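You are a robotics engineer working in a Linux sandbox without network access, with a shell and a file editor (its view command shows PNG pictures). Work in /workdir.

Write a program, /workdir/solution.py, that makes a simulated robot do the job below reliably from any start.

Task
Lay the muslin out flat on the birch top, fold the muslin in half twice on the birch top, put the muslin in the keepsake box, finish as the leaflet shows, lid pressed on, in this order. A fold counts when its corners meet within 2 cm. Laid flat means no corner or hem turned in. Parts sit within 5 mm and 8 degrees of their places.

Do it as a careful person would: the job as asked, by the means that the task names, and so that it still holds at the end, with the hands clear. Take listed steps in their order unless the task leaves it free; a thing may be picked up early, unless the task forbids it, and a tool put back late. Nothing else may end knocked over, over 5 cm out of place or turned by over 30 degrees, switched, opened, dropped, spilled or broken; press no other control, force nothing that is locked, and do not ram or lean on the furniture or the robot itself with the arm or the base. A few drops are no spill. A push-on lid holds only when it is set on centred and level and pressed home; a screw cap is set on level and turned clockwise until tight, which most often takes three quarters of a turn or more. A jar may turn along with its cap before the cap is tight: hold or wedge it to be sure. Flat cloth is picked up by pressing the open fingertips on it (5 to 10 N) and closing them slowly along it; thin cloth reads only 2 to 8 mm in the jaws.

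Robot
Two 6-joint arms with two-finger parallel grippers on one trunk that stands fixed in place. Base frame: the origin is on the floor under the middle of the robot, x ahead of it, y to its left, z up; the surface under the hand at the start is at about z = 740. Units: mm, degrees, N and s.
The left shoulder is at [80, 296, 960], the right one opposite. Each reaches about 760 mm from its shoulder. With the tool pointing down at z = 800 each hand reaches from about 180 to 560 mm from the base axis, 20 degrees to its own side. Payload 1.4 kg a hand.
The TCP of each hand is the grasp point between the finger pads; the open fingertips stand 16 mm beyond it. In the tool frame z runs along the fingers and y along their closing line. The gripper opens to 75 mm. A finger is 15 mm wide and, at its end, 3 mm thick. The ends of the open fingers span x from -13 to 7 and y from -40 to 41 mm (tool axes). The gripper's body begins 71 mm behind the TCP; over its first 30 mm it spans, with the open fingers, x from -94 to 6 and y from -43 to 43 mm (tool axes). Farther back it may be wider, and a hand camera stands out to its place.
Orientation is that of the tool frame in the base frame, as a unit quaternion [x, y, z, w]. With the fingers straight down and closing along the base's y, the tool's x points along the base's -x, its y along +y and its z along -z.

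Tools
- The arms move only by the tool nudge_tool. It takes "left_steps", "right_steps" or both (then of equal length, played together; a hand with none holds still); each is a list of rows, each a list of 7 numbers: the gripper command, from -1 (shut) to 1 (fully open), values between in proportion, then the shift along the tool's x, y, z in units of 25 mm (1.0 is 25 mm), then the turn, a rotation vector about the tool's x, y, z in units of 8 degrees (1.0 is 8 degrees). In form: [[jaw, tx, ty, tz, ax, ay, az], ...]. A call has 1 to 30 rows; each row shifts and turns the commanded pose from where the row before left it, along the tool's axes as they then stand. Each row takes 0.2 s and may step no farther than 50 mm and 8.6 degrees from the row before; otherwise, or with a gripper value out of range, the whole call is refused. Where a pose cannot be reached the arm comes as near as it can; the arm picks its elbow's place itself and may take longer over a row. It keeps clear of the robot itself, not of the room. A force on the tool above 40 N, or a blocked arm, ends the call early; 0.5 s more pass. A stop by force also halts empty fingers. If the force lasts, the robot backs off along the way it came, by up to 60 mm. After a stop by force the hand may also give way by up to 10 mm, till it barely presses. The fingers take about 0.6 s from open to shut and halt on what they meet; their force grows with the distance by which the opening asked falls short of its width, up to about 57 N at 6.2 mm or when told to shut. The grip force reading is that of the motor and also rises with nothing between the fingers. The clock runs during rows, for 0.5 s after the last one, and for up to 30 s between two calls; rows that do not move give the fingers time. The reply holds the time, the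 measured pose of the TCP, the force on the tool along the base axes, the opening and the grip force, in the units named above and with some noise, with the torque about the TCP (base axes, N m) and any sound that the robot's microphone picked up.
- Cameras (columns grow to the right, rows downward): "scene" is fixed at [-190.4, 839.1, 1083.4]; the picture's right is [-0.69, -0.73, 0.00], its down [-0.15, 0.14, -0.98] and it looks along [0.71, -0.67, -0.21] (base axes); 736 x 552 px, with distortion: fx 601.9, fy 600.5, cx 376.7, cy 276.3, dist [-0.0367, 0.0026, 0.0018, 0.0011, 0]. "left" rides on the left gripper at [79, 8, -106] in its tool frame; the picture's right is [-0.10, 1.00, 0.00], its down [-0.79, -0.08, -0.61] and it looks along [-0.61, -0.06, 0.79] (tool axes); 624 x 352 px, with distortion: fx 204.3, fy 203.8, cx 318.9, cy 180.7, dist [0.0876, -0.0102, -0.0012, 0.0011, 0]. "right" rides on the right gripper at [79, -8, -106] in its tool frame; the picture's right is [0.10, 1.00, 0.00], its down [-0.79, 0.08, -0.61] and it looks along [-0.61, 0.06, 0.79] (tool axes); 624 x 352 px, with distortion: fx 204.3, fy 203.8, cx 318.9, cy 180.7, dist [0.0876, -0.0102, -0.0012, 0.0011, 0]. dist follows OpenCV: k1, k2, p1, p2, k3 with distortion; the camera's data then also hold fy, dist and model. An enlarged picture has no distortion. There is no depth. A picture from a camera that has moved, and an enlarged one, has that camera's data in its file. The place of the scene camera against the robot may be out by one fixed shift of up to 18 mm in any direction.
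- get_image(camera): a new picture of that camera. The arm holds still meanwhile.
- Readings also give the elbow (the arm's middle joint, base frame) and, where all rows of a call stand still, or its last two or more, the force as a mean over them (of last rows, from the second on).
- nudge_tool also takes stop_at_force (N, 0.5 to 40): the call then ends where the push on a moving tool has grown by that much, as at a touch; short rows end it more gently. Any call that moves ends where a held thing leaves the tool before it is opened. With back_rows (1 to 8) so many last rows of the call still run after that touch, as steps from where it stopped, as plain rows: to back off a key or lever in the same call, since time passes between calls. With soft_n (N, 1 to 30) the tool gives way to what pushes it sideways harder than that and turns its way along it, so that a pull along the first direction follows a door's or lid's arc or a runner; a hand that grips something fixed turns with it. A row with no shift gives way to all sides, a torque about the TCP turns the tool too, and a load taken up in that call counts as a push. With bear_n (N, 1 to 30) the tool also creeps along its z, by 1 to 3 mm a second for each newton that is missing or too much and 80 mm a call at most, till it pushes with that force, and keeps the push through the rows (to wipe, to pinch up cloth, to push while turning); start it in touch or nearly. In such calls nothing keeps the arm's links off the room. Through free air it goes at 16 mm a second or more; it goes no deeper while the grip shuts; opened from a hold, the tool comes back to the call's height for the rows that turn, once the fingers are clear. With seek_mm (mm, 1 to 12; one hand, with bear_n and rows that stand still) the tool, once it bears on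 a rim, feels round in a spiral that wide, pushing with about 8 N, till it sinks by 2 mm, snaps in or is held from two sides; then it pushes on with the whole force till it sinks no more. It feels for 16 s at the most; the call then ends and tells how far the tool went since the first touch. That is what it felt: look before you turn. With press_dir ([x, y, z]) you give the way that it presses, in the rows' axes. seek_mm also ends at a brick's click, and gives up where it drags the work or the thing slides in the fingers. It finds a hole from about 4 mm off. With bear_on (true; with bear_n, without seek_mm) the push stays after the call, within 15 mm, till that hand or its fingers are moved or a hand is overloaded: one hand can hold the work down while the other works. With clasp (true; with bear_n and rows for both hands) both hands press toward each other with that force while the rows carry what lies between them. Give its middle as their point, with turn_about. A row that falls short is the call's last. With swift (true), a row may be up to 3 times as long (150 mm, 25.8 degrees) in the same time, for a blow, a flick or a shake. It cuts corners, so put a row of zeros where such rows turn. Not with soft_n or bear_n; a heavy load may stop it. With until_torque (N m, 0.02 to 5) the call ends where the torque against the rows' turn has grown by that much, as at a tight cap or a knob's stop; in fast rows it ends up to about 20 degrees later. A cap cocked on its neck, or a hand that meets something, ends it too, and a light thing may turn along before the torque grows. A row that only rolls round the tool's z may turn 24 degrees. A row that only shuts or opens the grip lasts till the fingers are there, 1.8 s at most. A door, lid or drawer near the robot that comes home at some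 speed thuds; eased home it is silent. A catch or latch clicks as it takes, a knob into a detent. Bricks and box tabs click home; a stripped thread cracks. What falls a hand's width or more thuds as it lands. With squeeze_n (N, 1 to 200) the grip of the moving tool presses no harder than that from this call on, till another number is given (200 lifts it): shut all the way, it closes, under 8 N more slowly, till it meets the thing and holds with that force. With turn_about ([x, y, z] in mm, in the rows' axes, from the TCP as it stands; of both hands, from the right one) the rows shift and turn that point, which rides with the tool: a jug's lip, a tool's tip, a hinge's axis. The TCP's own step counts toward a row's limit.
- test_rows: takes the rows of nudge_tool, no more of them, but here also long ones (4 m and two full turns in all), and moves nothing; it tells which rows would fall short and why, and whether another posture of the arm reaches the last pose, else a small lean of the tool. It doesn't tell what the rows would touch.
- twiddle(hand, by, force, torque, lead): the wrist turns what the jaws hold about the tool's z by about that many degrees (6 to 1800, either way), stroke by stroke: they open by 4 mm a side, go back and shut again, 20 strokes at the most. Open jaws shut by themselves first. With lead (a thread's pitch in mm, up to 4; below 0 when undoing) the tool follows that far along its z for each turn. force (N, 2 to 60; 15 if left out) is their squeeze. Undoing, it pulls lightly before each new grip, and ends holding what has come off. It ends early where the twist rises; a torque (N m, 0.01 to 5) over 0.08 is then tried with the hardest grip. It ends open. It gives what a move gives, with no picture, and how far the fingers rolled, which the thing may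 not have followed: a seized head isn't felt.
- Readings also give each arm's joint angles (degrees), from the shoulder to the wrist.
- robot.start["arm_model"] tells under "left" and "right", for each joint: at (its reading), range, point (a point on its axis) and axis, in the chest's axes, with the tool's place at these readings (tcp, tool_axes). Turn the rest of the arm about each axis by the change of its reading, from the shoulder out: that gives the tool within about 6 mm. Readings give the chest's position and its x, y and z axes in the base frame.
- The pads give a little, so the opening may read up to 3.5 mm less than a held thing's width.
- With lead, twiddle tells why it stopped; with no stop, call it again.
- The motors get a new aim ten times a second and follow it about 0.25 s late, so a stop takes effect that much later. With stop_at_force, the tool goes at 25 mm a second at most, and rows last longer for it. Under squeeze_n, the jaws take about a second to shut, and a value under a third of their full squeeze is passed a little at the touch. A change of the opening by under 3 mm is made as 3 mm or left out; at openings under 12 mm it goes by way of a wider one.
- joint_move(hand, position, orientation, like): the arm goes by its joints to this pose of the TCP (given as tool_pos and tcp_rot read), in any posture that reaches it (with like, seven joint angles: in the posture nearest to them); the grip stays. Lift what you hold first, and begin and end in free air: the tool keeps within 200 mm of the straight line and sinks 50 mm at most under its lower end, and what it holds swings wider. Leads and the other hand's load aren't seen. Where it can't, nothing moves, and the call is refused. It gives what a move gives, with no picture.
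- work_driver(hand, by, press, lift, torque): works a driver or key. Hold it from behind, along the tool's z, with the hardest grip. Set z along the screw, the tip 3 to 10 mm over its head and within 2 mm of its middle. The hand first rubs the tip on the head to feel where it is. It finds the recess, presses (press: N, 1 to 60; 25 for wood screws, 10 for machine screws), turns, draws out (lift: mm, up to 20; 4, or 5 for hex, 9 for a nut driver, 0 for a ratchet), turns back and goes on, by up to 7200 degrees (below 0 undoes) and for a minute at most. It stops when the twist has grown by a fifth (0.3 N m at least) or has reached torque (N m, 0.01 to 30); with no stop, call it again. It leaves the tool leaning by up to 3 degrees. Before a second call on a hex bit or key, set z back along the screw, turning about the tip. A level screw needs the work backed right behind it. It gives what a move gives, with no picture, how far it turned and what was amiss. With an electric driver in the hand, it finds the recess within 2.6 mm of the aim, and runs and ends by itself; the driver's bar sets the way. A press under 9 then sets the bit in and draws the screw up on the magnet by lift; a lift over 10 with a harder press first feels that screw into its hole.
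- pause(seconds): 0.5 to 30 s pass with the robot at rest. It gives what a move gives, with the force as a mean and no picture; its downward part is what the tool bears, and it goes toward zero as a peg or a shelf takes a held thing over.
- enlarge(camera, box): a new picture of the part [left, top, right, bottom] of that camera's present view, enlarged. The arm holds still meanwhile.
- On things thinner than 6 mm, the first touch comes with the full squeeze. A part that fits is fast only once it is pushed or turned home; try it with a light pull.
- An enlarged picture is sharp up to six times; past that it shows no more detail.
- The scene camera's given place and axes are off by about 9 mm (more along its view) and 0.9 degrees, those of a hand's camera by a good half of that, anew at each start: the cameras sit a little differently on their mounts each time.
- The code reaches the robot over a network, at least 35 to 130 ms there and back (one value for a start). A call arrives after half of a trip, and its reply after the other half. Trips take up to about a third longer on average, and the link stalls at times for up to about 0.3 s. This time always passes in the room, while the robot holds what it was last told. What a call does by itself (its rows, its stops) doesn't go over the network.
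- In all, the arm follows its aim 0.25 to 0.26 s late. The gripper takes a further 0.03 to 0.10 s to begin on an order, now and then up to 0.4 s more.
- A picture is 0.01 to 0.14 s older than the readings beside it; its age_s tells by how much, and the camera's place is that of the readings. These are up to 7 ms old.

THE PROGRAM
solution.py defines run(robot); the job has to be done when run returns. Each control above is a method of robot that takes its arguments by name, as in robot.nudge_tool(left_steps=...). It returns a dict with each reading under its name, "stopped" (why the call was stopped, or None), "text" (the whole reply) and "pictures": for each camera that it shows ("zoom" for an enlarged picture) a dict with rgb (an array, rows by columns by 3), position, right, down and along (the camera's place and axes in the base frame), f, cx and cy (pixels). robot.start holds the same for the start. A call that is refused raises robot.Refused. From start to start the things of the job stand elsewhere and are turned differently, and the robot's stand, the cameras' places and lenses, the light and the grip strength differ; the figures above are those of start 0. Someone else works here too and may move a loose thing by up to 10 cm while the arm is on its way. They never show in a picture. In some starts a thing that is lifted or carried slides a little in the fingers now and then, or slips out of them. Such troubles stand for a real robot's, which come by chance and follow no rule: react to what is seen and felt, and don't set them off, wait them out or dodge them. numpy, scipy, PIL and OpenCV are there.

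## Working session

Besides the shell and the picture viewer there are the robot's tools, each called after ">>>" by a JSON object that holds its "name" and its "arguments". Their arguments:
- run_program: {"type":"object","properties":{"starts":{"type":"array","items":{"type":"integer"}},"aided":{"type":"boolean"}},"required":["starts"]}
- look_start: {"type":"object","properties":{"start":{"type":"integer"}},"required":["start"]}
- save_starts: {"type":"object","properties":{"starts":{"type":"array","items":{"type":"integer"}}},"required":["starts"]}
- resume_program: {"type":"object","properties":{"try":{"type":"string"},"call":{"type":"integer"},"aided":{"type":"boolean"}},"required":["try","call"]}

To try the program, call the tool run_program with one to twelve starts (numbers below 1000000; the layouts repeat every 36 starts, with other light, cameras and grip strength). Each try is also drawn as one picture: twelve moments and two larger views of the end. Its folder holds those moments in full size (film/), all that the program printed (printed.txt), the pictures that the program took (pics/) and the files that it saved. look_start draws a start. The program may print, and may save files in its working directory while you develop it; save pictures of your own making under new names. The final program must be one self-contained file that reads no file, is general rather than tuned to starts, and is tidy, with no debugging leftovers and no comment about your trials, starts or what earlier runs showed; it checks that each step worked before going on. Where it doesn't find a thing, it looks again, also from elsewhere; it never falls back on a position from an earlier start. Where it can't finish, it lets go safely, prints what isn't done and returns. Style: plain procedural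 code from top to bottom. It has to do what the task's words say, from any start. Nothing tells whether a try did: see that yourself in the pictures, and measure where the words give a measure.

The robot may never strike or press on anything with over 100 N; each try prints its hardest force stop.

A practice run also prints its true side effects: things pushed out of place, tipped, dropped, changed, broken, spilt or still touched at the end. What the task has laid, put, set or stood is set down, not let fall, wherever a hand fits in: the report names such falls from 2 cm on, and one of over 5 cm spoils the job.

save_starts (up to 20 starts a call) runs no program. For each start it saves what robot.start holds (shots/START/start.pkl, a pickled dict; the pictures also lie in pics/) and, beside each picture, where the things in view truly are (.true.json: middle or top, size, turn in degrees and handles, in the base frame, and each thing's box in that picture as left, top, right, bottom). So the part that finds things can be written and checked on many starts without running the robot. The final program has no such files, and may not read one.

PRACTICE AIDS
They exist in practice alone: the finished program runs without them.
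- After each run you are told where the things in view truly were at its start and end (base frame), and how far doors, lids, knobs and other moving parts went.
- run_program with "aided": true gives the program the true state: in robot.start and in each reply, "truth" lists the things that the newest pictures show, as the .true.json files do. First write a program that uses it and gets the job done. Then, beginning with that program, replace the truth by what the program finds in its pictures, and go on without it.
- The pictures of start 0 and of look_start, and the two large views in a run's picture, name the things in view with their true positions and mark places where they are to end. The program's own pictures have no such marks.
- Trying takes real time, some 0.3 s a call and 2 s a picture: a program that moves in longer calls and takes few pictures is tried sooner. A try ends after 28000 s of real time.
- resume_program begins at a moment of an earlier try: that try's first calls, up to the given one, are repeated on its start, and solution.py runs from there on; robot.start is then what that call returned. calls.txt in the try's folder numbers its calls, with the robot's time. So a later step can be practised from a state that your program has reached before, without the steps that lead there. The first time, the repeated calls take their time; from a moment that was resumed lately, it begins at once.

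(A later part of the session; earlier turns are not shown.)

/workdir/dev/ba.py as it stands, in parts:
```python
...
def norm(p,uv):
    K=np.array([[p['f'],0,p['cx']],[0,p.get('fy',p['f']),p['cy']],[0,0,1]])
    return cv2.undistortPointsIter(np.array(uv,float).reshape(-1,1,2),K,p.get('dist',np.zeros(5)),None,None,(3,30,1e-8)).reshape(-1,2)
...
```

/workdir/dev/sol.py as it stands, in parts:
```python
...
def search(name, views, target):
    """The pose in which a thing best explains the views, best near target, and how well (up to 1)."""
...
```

View /workdir/dev/a.png

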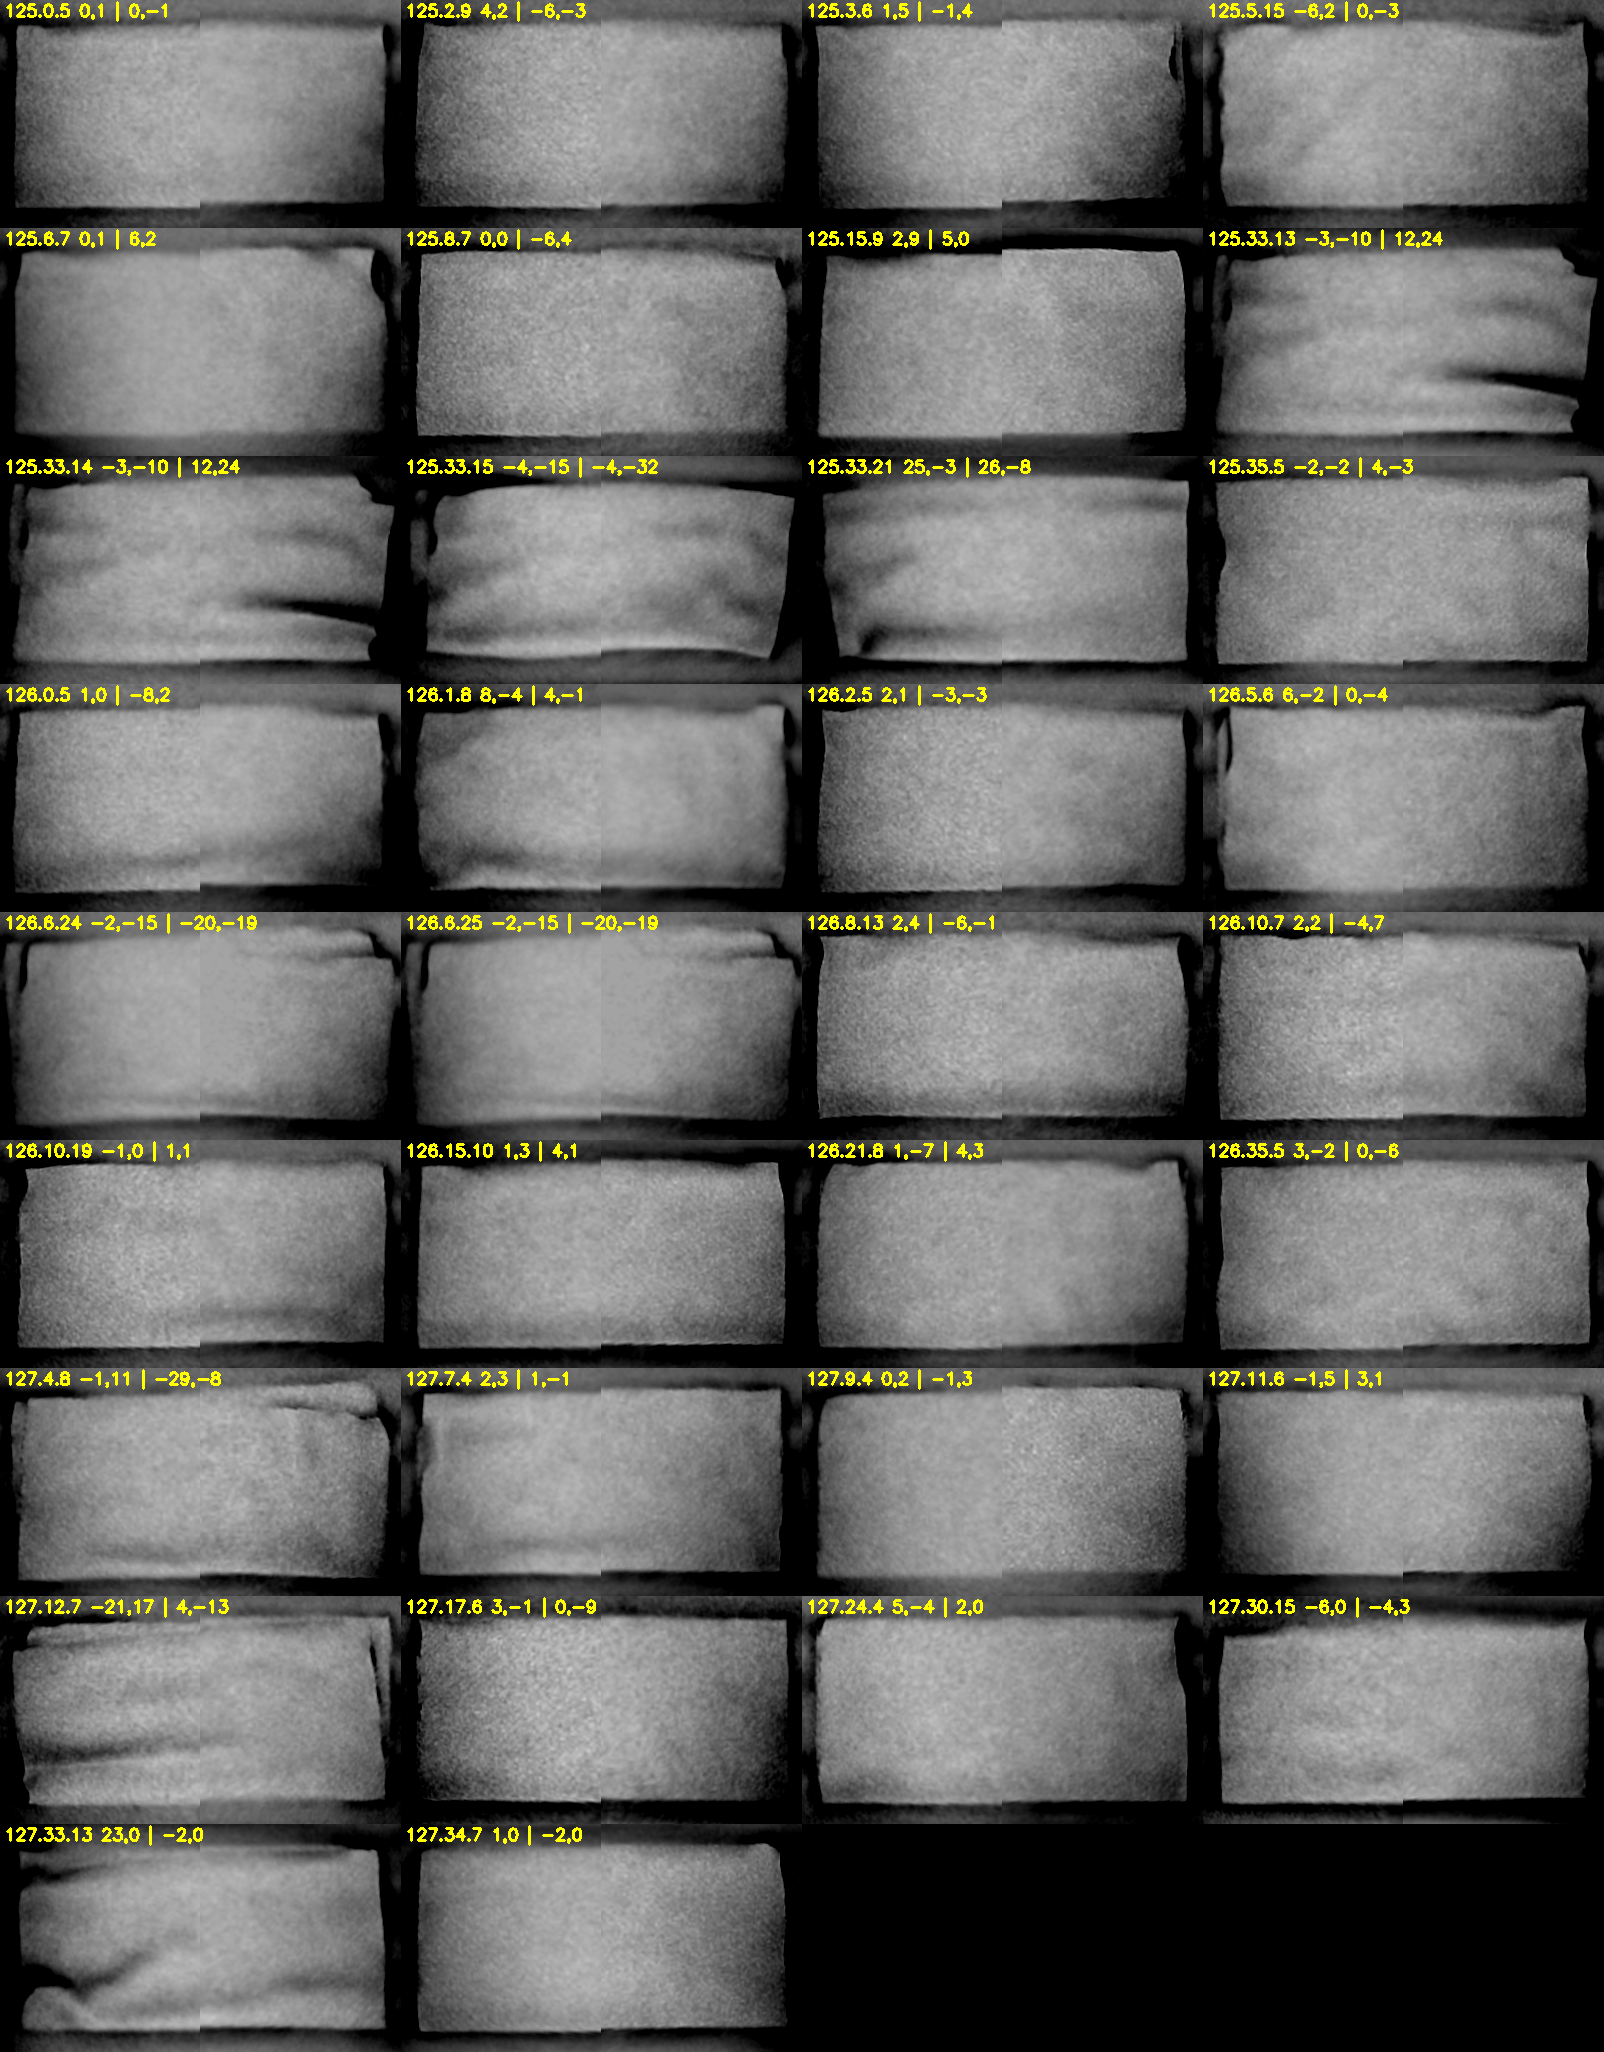

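```bash
cd /workdir/dev; python3 vl3.py 128 42:3:13,57:2:12,39:2:12 5
```

```text
(no output)
```

View /workdir/dev/a.png

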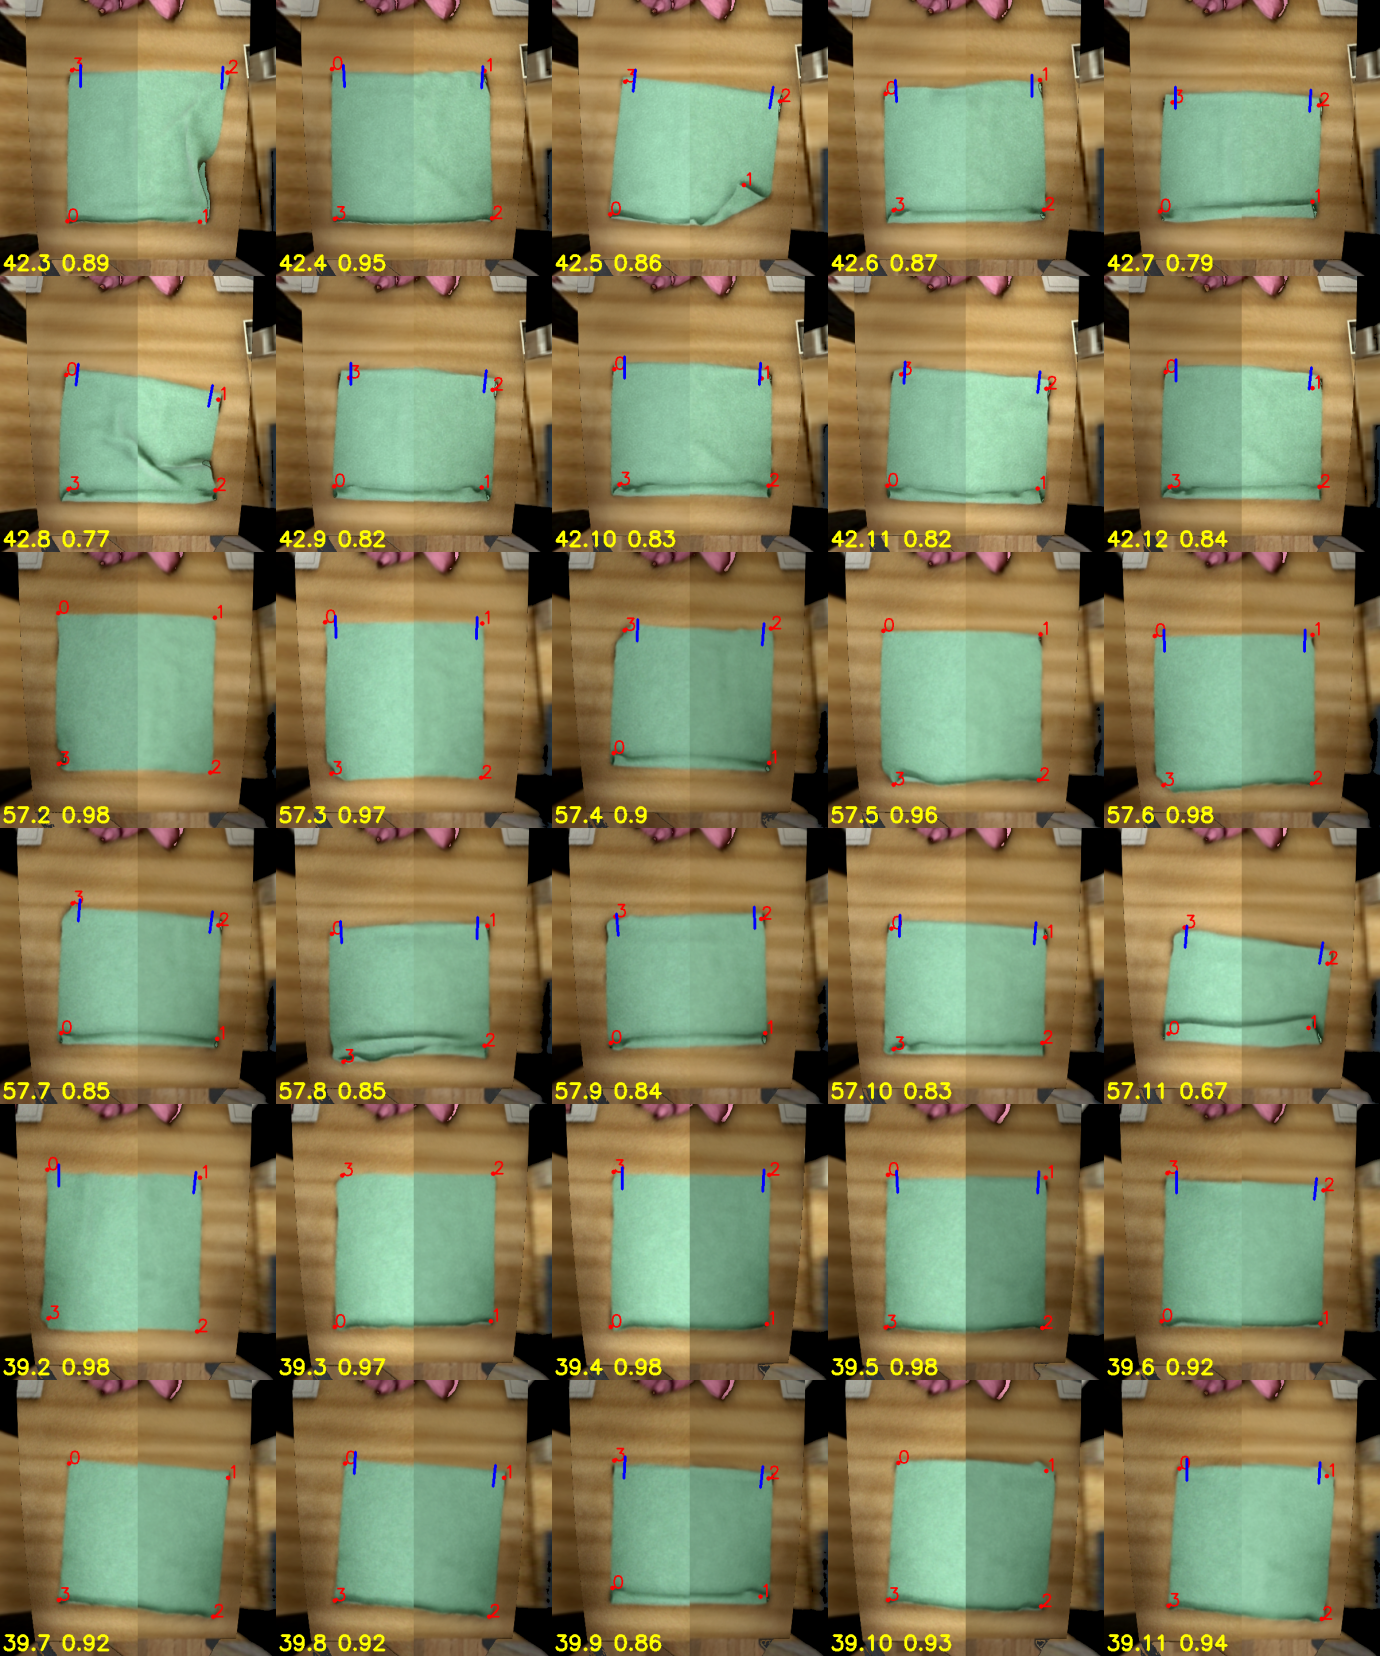

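```bash
cd /workdir/dev; cat > t104.py <<'E'
import re,glob,numpy as np,sys,pickle
np.set_printoptions(precision=0,suppress=True,linewidth=200)
def cs(l): return np.array([[float(x) for x in m] for m in re.findall(r'\((-?\d+),(-?\d+),(-?\d+)\)',l)])
rows=[]
for run in '125,126,127,128'.split(','):
  for r in sorted(glob.glob(f'../runs/{run}_start*')):
    L=open(r+'/out.txt').read().split('\n'); looks=[i for i,l in enumerate(L) if re.search(r'\] look \d+ muslin',l)]
    for k,(a,b) in enumerate(zip(looks,looks[1:])):
        seg=L[a:b]; P=[l for l in seg if '  pinch ' in l]
        if len(P)!=1 or any('FLAT' in l for l in seg): continue
        op=float(L[a].split(')')[-1].split()[0]); op2=float(L[b].split(')')[-1].split()[0]); C=cs(L[a]); A=cs(L[b])
        ps=[[float(x) for x in m] for m in re.findall(r'array\(\[ *(-?[\d.]+), *(-?[\d.]+), *[\d.]+\]\), (-?\d+), (\d+)',P[0])]
        H=[l for l in seg if '   held ' in l]
        if len(ps)!=2 or op<.88 or not H: continue
        w,sc=[eval(x) for x in re.findall(r'\[[^\]]*\]',H[0].split('held')[1])]
        idx=[np.argmin(np.linalg.norm(C[:,:2]-p[:2],axis=1)) for p in ps]; oth=[i for i in range(4) if i not in idx]
        if len(oth)!=2: continue
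        u=C[idx[0],:2]-C[idx[1],:2]; u/=np.linalg.norm(u); n=np.array([u[1],-u[0]])
        if n[0]<.7: continue
        ln=[max((C[i,:2]-C[j,:2])@n for j in oth if np.linalg.norm(C[i,:2]-C[j,:2])<330) for i in idx]
        ln2=[min(np.linalg.norm(A[i,:2]-A[j,:2]) for j in oth) for i in idx]
        for h in range(2):
            p=ps[h]; tip=np.array(p[:2])+ (16*np.sin(np.radians(p[3]))-5*np.cos(np.radians(p[3])))*np.array([np.cos(np.radians(p[2])),np.sin(np.radians(p[2]))]); d=C[idx[h],:2]-tip
            rows.append(dict(tag=f"{run}.{r.split('start')[1]}.{k}",h=h,op=op,op2=op2,w=w[h],wo=w[1-h],sc=sc[h],dep=d@n,side=d@u*(1-2*h),z=C[idx[h],2],pitch=p[3],ln=ln[h],ln2=ln2[h],z2=A[idx[h],2],ok='True' in P[0],x=p[0]))
pickle.dump(rows,open('t104.pkl','wb')); print(len(rows))
import collections
def tab(key,bins,sel=lambda r:True):
    print(key)
    for a,b in zip(bins,bins[1:]):
        R=[r for r in rows if a<=r[key]<b and sel(r)]
        if R: W=np.array([r['w'] for r in R]); G=[r for r in R if r['ok']]; print('  %5.1f..%5.1f n %3d miss %.2f face %.2f mid %.2f pleat %.2f | len after %.0f  short<255 %.2f open after %.3f'%(a,b,len(R),np.mean(W<.5),np.mean((W>.5)&(W<1.85)),np.mean((W>=1.85)&(W<2.15)),np.mean(W>=2.15),np.mean([r['ln2'] for r in G] or [0]),np.mean([r['ln2']<255 for r in G] or [0]),np.mean([r['op2'] for r in G] or [0])))
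cl=lambda r:r['ln']>260
tab('w',[0,.5,1.4,1.85,2.15,2.5,5],cl); tab('dep',[-20,0,3,5,7,9,11,14,30],cl); tab('z',[-5,2,5,9,30],cl); tab('sc',[-2,0,1,2,3],cl); tab('pitch',[0,10,16,22,28,50],cl); tab('h',[0,1,2],cl); tab('side',[-20,5,10,14,18,40],cl); tab('ln',[200,245,255,260,265,270,300]); tab('x',[400,500,520,540,560,600],cl)
E
python3 t104.py
```

```text
194
w
    0.0..  0.5 n   1 miss 1.00 face 0.00 mid 0.00 pleat 0.00 | len after 0  short<255 0.00 open after 0.000
    1.4..  1.9 n  38 miss 0.00 face 1.00 mid 0.00 pleat 0.00 | len after 244  short<255 0.45 open after 0.929
    1.9..  2.1 n  13 miss 0.00 face 0.00 mid 1.00 pleat 0.00 | len after 235  short<255 0.38 open after 0.908
    2.1..  2.5 n  27 miss 0.00 face 0.00 mid 0.00 pleat 1.00 | len after 261  short<255 0.22 open after 0.956
    2.5..  5.0 n   1 miss 0.00 face 0.00 mid 0.00 pleat 1.00 | len after 231  short<255 1.00 open after 0.860
dep
  -20.0..  0.0 n   1 miss 0.00 face 1.00 mid 0.00 pleat 0.00 | len after 244  short<255 1.00 open after 0.960
    0.0..  3.0 n   1 miss 0.00 face 0.00 mid 0.00 pleat 1.00 | len after 231  short<255 1.00 open after 0.860
    3.0..  5.0 n   5 miss 0.00 face 0.60 mid 0.20 pleat 0.20 | len after 259  short<255 0.40 open after 0.976
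    5.0..  7.0 n  14 miss 0.00 face 0.36 mid 0.07 pleat 0.57 | len after 261  short<255 0.21 open after 0.958
    7.0..  9.0 n  21 miss 0.05 face 0.43 mid 0.14 pleat 0.38 | len after 249  short<255 0.50 open after 0.935
    9.0.. 11.0 n  27 miss 0.00 face 0.48 mid 0.19 pleat 0.33 | len after 245  short<255 0.33 open after 0.925
   11.0.. 14.0 n  12 miss 0.00 face 0.58 mid 0.17 pleat 0.25 | len after 258  short<255 0.17 open after 0.951
z
   -5.0..  2.0 n  36 miss 0.03 face 0.56 mid 0.06 pleat 0.36 | len after 243  short<255 0.54 open after 0.926
    2.0..  5.0 n  18 miss 0.00 face 0.39 mid 0.33 pleat 0.28 | len after 251  short<255 0.28 open after 0.944
    5.0..  9.0 n   8 miss 0.00 face 0.38 mid 0.38 pleat 0.25 | len after 258  short<255 0.25 open after 0.946
    9.0.. 30.0 n  20 miss 0.00 face 0.40 mid 0.10 pleat 0.50 | len after 253  short<255 0.15 open after 0.937
sc
    1.0..  2.0 n  82 miss 0.01 face 0.46 mid 0.16 pleat 0.37 | len after 249  short<255 0.36 open after 0.935
pitch
    0.0.. 10.0 n  48 miss 0.00 face 0.40 mid 0.15 pleat 0.46 | len after 247  short<255 0.33 open after 0.925
   10.0.. 16.0 n   5 miss 0.00 face 1.00 mid 0.00 pleat 0.00 | len after 251  short<255 0.40 open after 0.944
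   16.0.. 22.0 n   6 miss 0.17 face 0.50 mid 0.17 pleat 0.17 | len after 250  short<255 0.40 open after 0.948
   22.0.. 28.0 n  13 miss 0.00 face 0.46 mid 0.23 pleat 0.31 | len after 261  short<255 0.08 open after 0.963
   28.0.. 50.0 n  10 miss 0.00 face 0.50 mid 0.20 pleat 0.30 | len after 239  short<255 0.80 open after 0.933
h
    0.0..  1.0 n  50 miss 0.02 face 0.42 mid 0.12 pleat 0.44 | len after 252  short<255 0.33 open after 0.934
    1.0..  2.0 n  32 miss 0.00 face 0.53 mid 0.22 pleat 0.25 | len after 244  short<255 0.41 open after 0.936
side
  -20.0..  5.0 n   3 miss 0.00 face 0.33 mid 0.00 pleat 0.67 | len after 262  short<255 0.33 open after 0.967
    5.0.. 10.0 n  12 miss 0.00 face 0.42 mid 0.33 pleat 0.25 | len after 251  short<255 0.33 open after 0.942
   10.0.. 14.0 n  38 miss 0.03 face 0.37 mid 0.13 pleat 0.47 | len after 256  short<255 0.30 open after 0.950
   14.0.. 18.0 n  26 miss 0.00 face 0.62 mid 0.12 pleat 0.27 | len after 244  short<255 0.42 open after 0.924
   18.0.. 40.0 n   3 miss 0.00 face 0.67 mid 0.33 pleat 0.00 | len after 176  short<255 0.67 open after 0.787
ln
  200.0..245.0 n  58 miss 0.02 face 0.40 mid 0.26 pleat 0.33 | len after 230  short<255 0.67 open after 0.907
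  245.0..255.0 n  24 miss 0.00 face 0.54 mid 0.08 pleat 0.38 | len after 242  short<255 0.71 open after 0.926
  255.0..260.0 n  18 miss 0.00 face 0.44 mid 0.22 pleat 0.33 | len after 237  short<255 0.72 open after 0.928
  260.0..265.0 n  30 miss 0.00 face 0.57 mid 0.23 pleat 0.20 | len after 240  short<255 0.50 open after 0.918
  265.0..270.0 n  37 miss 0.03 face 0.43 mid 0.11 pleat 0.43 | len after 256  short<255 0.33 open after 0.947
  270.0..300.0 n  15 miss 0.00 face 0.33 mid 0.13 pleat 0.53 | len after 250  short<255 0.13 open after 0.939
x
  400.0..500.0 n   1 miss 0.00 face 0.00 mid 1.00 pleat 0.00 | len after 30  short<255 1.00 open after 0.520
  500.0..520.0 n   7 miss 0.00 face 0.57 mid 0.14 pleat 0.29 | len after 259  short<255 0.29 open after 0.937
  520.0..540.0 n  38 miss 0.00 face 0.53 mid 0.05 pleat 0.42 | len after 248  short<255 0.34 open after 0.935
  540.0..560.0 n  32 miss 0.00 face 0.38 mid 0.28 pleat 0.34 | len after 253  short<255 0.38 open after 0.946
  560.0..600.0 n   4 miss 0.25 face 0.50 mid 0.00 pleat 0.25 | len after 252  short<255 0.33 open after 0.953
```

```bash
cd /workdir; grep -E "flaw|curls|STATE|UNCURL" runs/128_start57/out.txt | head -12 | cut -c1-150; echo; grep -E "dragged|watch muslin|off " runs/128_start69/out.txt | head -7 | cut -c1-520;  grep -E "dragged" runs/128_start70/out.txt | head -1 | cut -c1-520; echo; for s in 37 70 50 52 54 55; do grep -E "laid muslin|in muslin|laid at" runs/128_start$s/out.txt | cut -c1-150; done; echo; grep -E "flaw|STATE|pinched|fold hangs|dips|look 1[12] |look 2[01] " runs/128_start49/out.txt | cut -c1-170
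```

```text
[164 t220]    STATE 3:9,6,4(8) 2:-2,2,1(2) 0:0,-2,2(3) 1:2,-1,1(7)
[164 t220]    curls False
[164 t220]    curls False
[164 t220]    flaw 0 0 True
[177 t233]    UNCURL left 3 open 1.7 ends z 2.5 corner in -8 up -3
[189 t247]    STATE 3:10,10,1(14) 2:-4,3,1(1) 0:0,-4,2(1) 1:2,1,1(6)
[189 t247]    curls False
[189 t247]    curls False
[189 t247]    flaw 4.639317616323195 3 False
[237 t322]    STATE 3:-2,22,4(16) 2:1,4,13(3) 0:3,1,3(5) 1:2,-2,3(6)
[237 t322]    curls True
[237 t322]    curls True

[240 t315]    off [  16.4 -349.6   26. ] [138. 279.]
[267 t357]    dragged -80 -20 26 [-0.9 -0.9  1.9] [0.  0.1 0.3] slopes [-0.1 -0.1  1.3  0.  -0.2 -0.1 -0.1 -0.5 -0.1 -0.2 -0.3  0.1 -0.3 -0.1 -0.2 -0.1  0.3 -0.3  0.2 -0. ] F [(24, 11), (24, 11), (21, 11), (18, 10), (15, 10), (13, 12), (11, 10), (10, 10), (10, 9), (10, 8)]
[272 t363] watch muslin (324,484,1) (291,252,1) (292,253,2) (318,489,9) 0.48 764.0 {}
[272 t363]    off [ 66.3 -56.6  34. ] [147.1 277.9]
[288 t383]    dragged -80 -20 34 [-2.2 -1.2  2. ] [ 0.5  0.4 -0.5] slopes [ 0.2 -0.4 -0.5 -0.4 -0.3 -0.2 -0.3] F [(8, 0), (9, 11), (10, 10), (11, 8)]
[293 t389] watch muslin (254,550,1) (339,319,1) (340,320,2) (246,550,9) 0.48 759.0 {}
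[293 t389]    off [9.9 1.4 5.5] [143.4 267.3]
[349 t431]    dragged -80 -20 26 [-0.9 -0.2  1.8] [ 0.2  0.2 -0.2] slopes [ 0.   0.1  0.6 -0.2 -0.   0.  -0.2 -0.1  0.  -0.1 -0.1 -0.1  0.2 -0.2  0.1 -0.1 -0.1 -0.2 -0.1 -0.1 -0. ] F [(24, 10), (23, 10), (20, 10), (17, 11), (14, 10), (12, 10), (11, 10), (10, 8), (10, 10), (10, 10), (11, 12)]

[477 t620] laid muslin (482,594,62) (483,596,63) (485,597,59) (480,590,61) 0.24 803.0 {}
[479 t620]    laid at [-43.7  36.6  38.6]
[490 t634] in muslin (467,614,7) (468,622,6) (467,623,5) (465,608,10) 0.25 766.0 {}
[540 t662] laid muslin (371,596,65) (369,591,60) (370,587,53) (368,590,64) 0.22 805.0 {}
[542 t662]    laid at [-41.4  39.4  38.2]
[553 t676] in muslin (348,616,13) (343,607,6) (341,603,7) (350,610,19) 0.24 764.0 {}
[416 t535] laid muslin (480,603,71) (481,598,63) (481,602,65) (478,591,59) 0.21 811.0 {}
[418 t535]    laid at [-43.3  40.9  46. ]
[429 t548] in muslin (475,634,14) (482,634,11) (492,652,13) (474,613,18) 0.23 778.0 {}
[533 t695] laid muslin (479,602,69) (478,601,66) (483,602,59) (478,589,52) 0.22 809.0 {}
[535 t695]    laid at [-48.1  42.1  38.5]
[546 t709] in muslin (455,627,11) (455,630,7) (459,632,5) (460,605,9) 0.25 772.0 {}
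[442 t582] laid muslin (476,587,66) (484,593,59) (483,594,63) (480,591,64) 0.23 806.0 {}
[444 t582]    laid at [-44.1  36.5  40. ]
[455 t595] in muslin (455,607,12) (459,621,5) (459,620,6) (457,612,9) 0.26 759.0 {}
[482 t592] laid muslin (480,599,67) (484,600,60) (483,603,66) (481,601,68) 0.23 808.0 {}
[484 t592]    laid at [-43.3  41.6  42.9]
[495 t605] in muslin (460,622,16) (464,634,10) (462,639,12) (462,628,14) 0.26 763.0 {}

[160 t202]    STATE 3:2,-22,1(-15) 2:6,4,8(9) 0:52,24,1(25) 1:6,1,1(9)
[160 t202]    flaw 14.520803193472501 0 False
[192 t232]    STATE 3:3,-22,1(-14) 2:4,2,7(7) 0:51,27,1(27) 1:6,1,1(8)
[192 t232]    flaw 13.855029658122255 0 False
[216 t270]    STATE 0:10,8,24(11) 1:3,1,14(3) 3:-4,6,15(6) 2:-1,-3,3(1)
[216 t270]    flaw 5 0 False
[238 t295]    STATE 0:7,0,11(5) 1:-1,2,14(0) 3:-3,4,15(7) 2:-2,0,2(2)
[238 t295]    flaw 5 0 False
[262 t342]    STATE 3:1,13,1(14) 2:1,1,14(3) 0:0,0,1(5) 1:0,-2,3(3)
[262 t342]    flaw 5 0 False
[284 t367]    STATE 3:8,9,5(13) 2:0,1,14(2) 0:1,-1,1(4) 1:-3,1,2(3)
[284 t367]    flaw 5 0 False
[307 t408]    STATE 0:-7,15,7(10) 1:10,3,13(6) 3:3,8,6(9) 2:-1,-2,4(2)
[307 t408]    flaw 5 0 False
[344 t448]    STATE 0:-6,4,1(-0) 1:5,0,10(5) 3:1,6,6(8) 2:-2,-1,2(3)
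[344 t448]    flaw 5 0 False
[368 t485]    STATE 3:6,12,9(9) 2:1,0,14(3) 0:-2,6,9(3) 1:1,-2,1(5)
[368 t485]    flaw 5 0 False
[390 t510] look 11 muslin (540,240,9) (556,-30,1) (297,-47,14) (267,225,2) 0.98 754.0 {}
[390 t510]    STATE 3:5,3,2(8) 2:-1,0,14(2) 0:-2,5,9(4) 1:-1,0,1(3)
[390 t510]    flaw 0 0 True
[403 t530] pinched muslin (520,238,8) (533,-36,1) (304,-45,14) (278,227,2) 0.87 758.0 {}
[405 t534] fold hangs muslin (519,222,27) (505,-50,38) (489,-35,5) (496,238,27) 0.11 900.0 {}
[411 t542] look 12 muslin (442,215,12) (424,-54,2) (445,-40,1) (439,232,7) 0.52 754.0 {}
[493 t654]    STATE 0:-2,3,6(1) 1:-3,9,1(6) 3:0,14,1(6) 2:3,2,1(8)
[493 t654]    flaw 5 0 False
[510 t672]    STATE 0:-5,4,6(1) 1:1,4,1(7) 3:0,12,1(6) 2:4,3,1(8)
[510 t672]    flaw 5 0 False
[534 t710]    STATE 3:-5,19,8(5) 2:2,5,12(7) 0:9,5,1(3) 1:5,2,10(2)
[534 t710]    flaw 2.0551546251868755 0 False
[558 t737]    STATE 3:-4,17,8(4) 2:5,0,6(5) 0:10,6,1(5) 1:7,2,11(8)
[558 t737]    flaw 0 0 True
[574 t760] look 20 muslin (494,238,1) (557,-21,11) (291,-45,4) (290,212,8) 0.89 761.0 {}
[574 t760]    STATE 3:-4,15,8(3) 2:3,7,4(9) 0:14,3,1(3) 1:6,8,11(9)
[574 t760]    dips {'left': np.float64(-0.3503867973195369), 'right': np.float64(1.2)}
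[587 t780] pinched muslin (499,238,2) (535,-28,10) (299,-40,3) (305,217,8) 0.8 771.0 {}
[589 t784] fold hangs muslin (515,226,46) (521,-42,33) (495,-26,5) (501,228,52) 0.11 911.0 {}
[595 t792] look 21 muslin (426,225,12) (427,-45,12) (453,-30,2) (418,229,1) 0.52 753.0 {}
```

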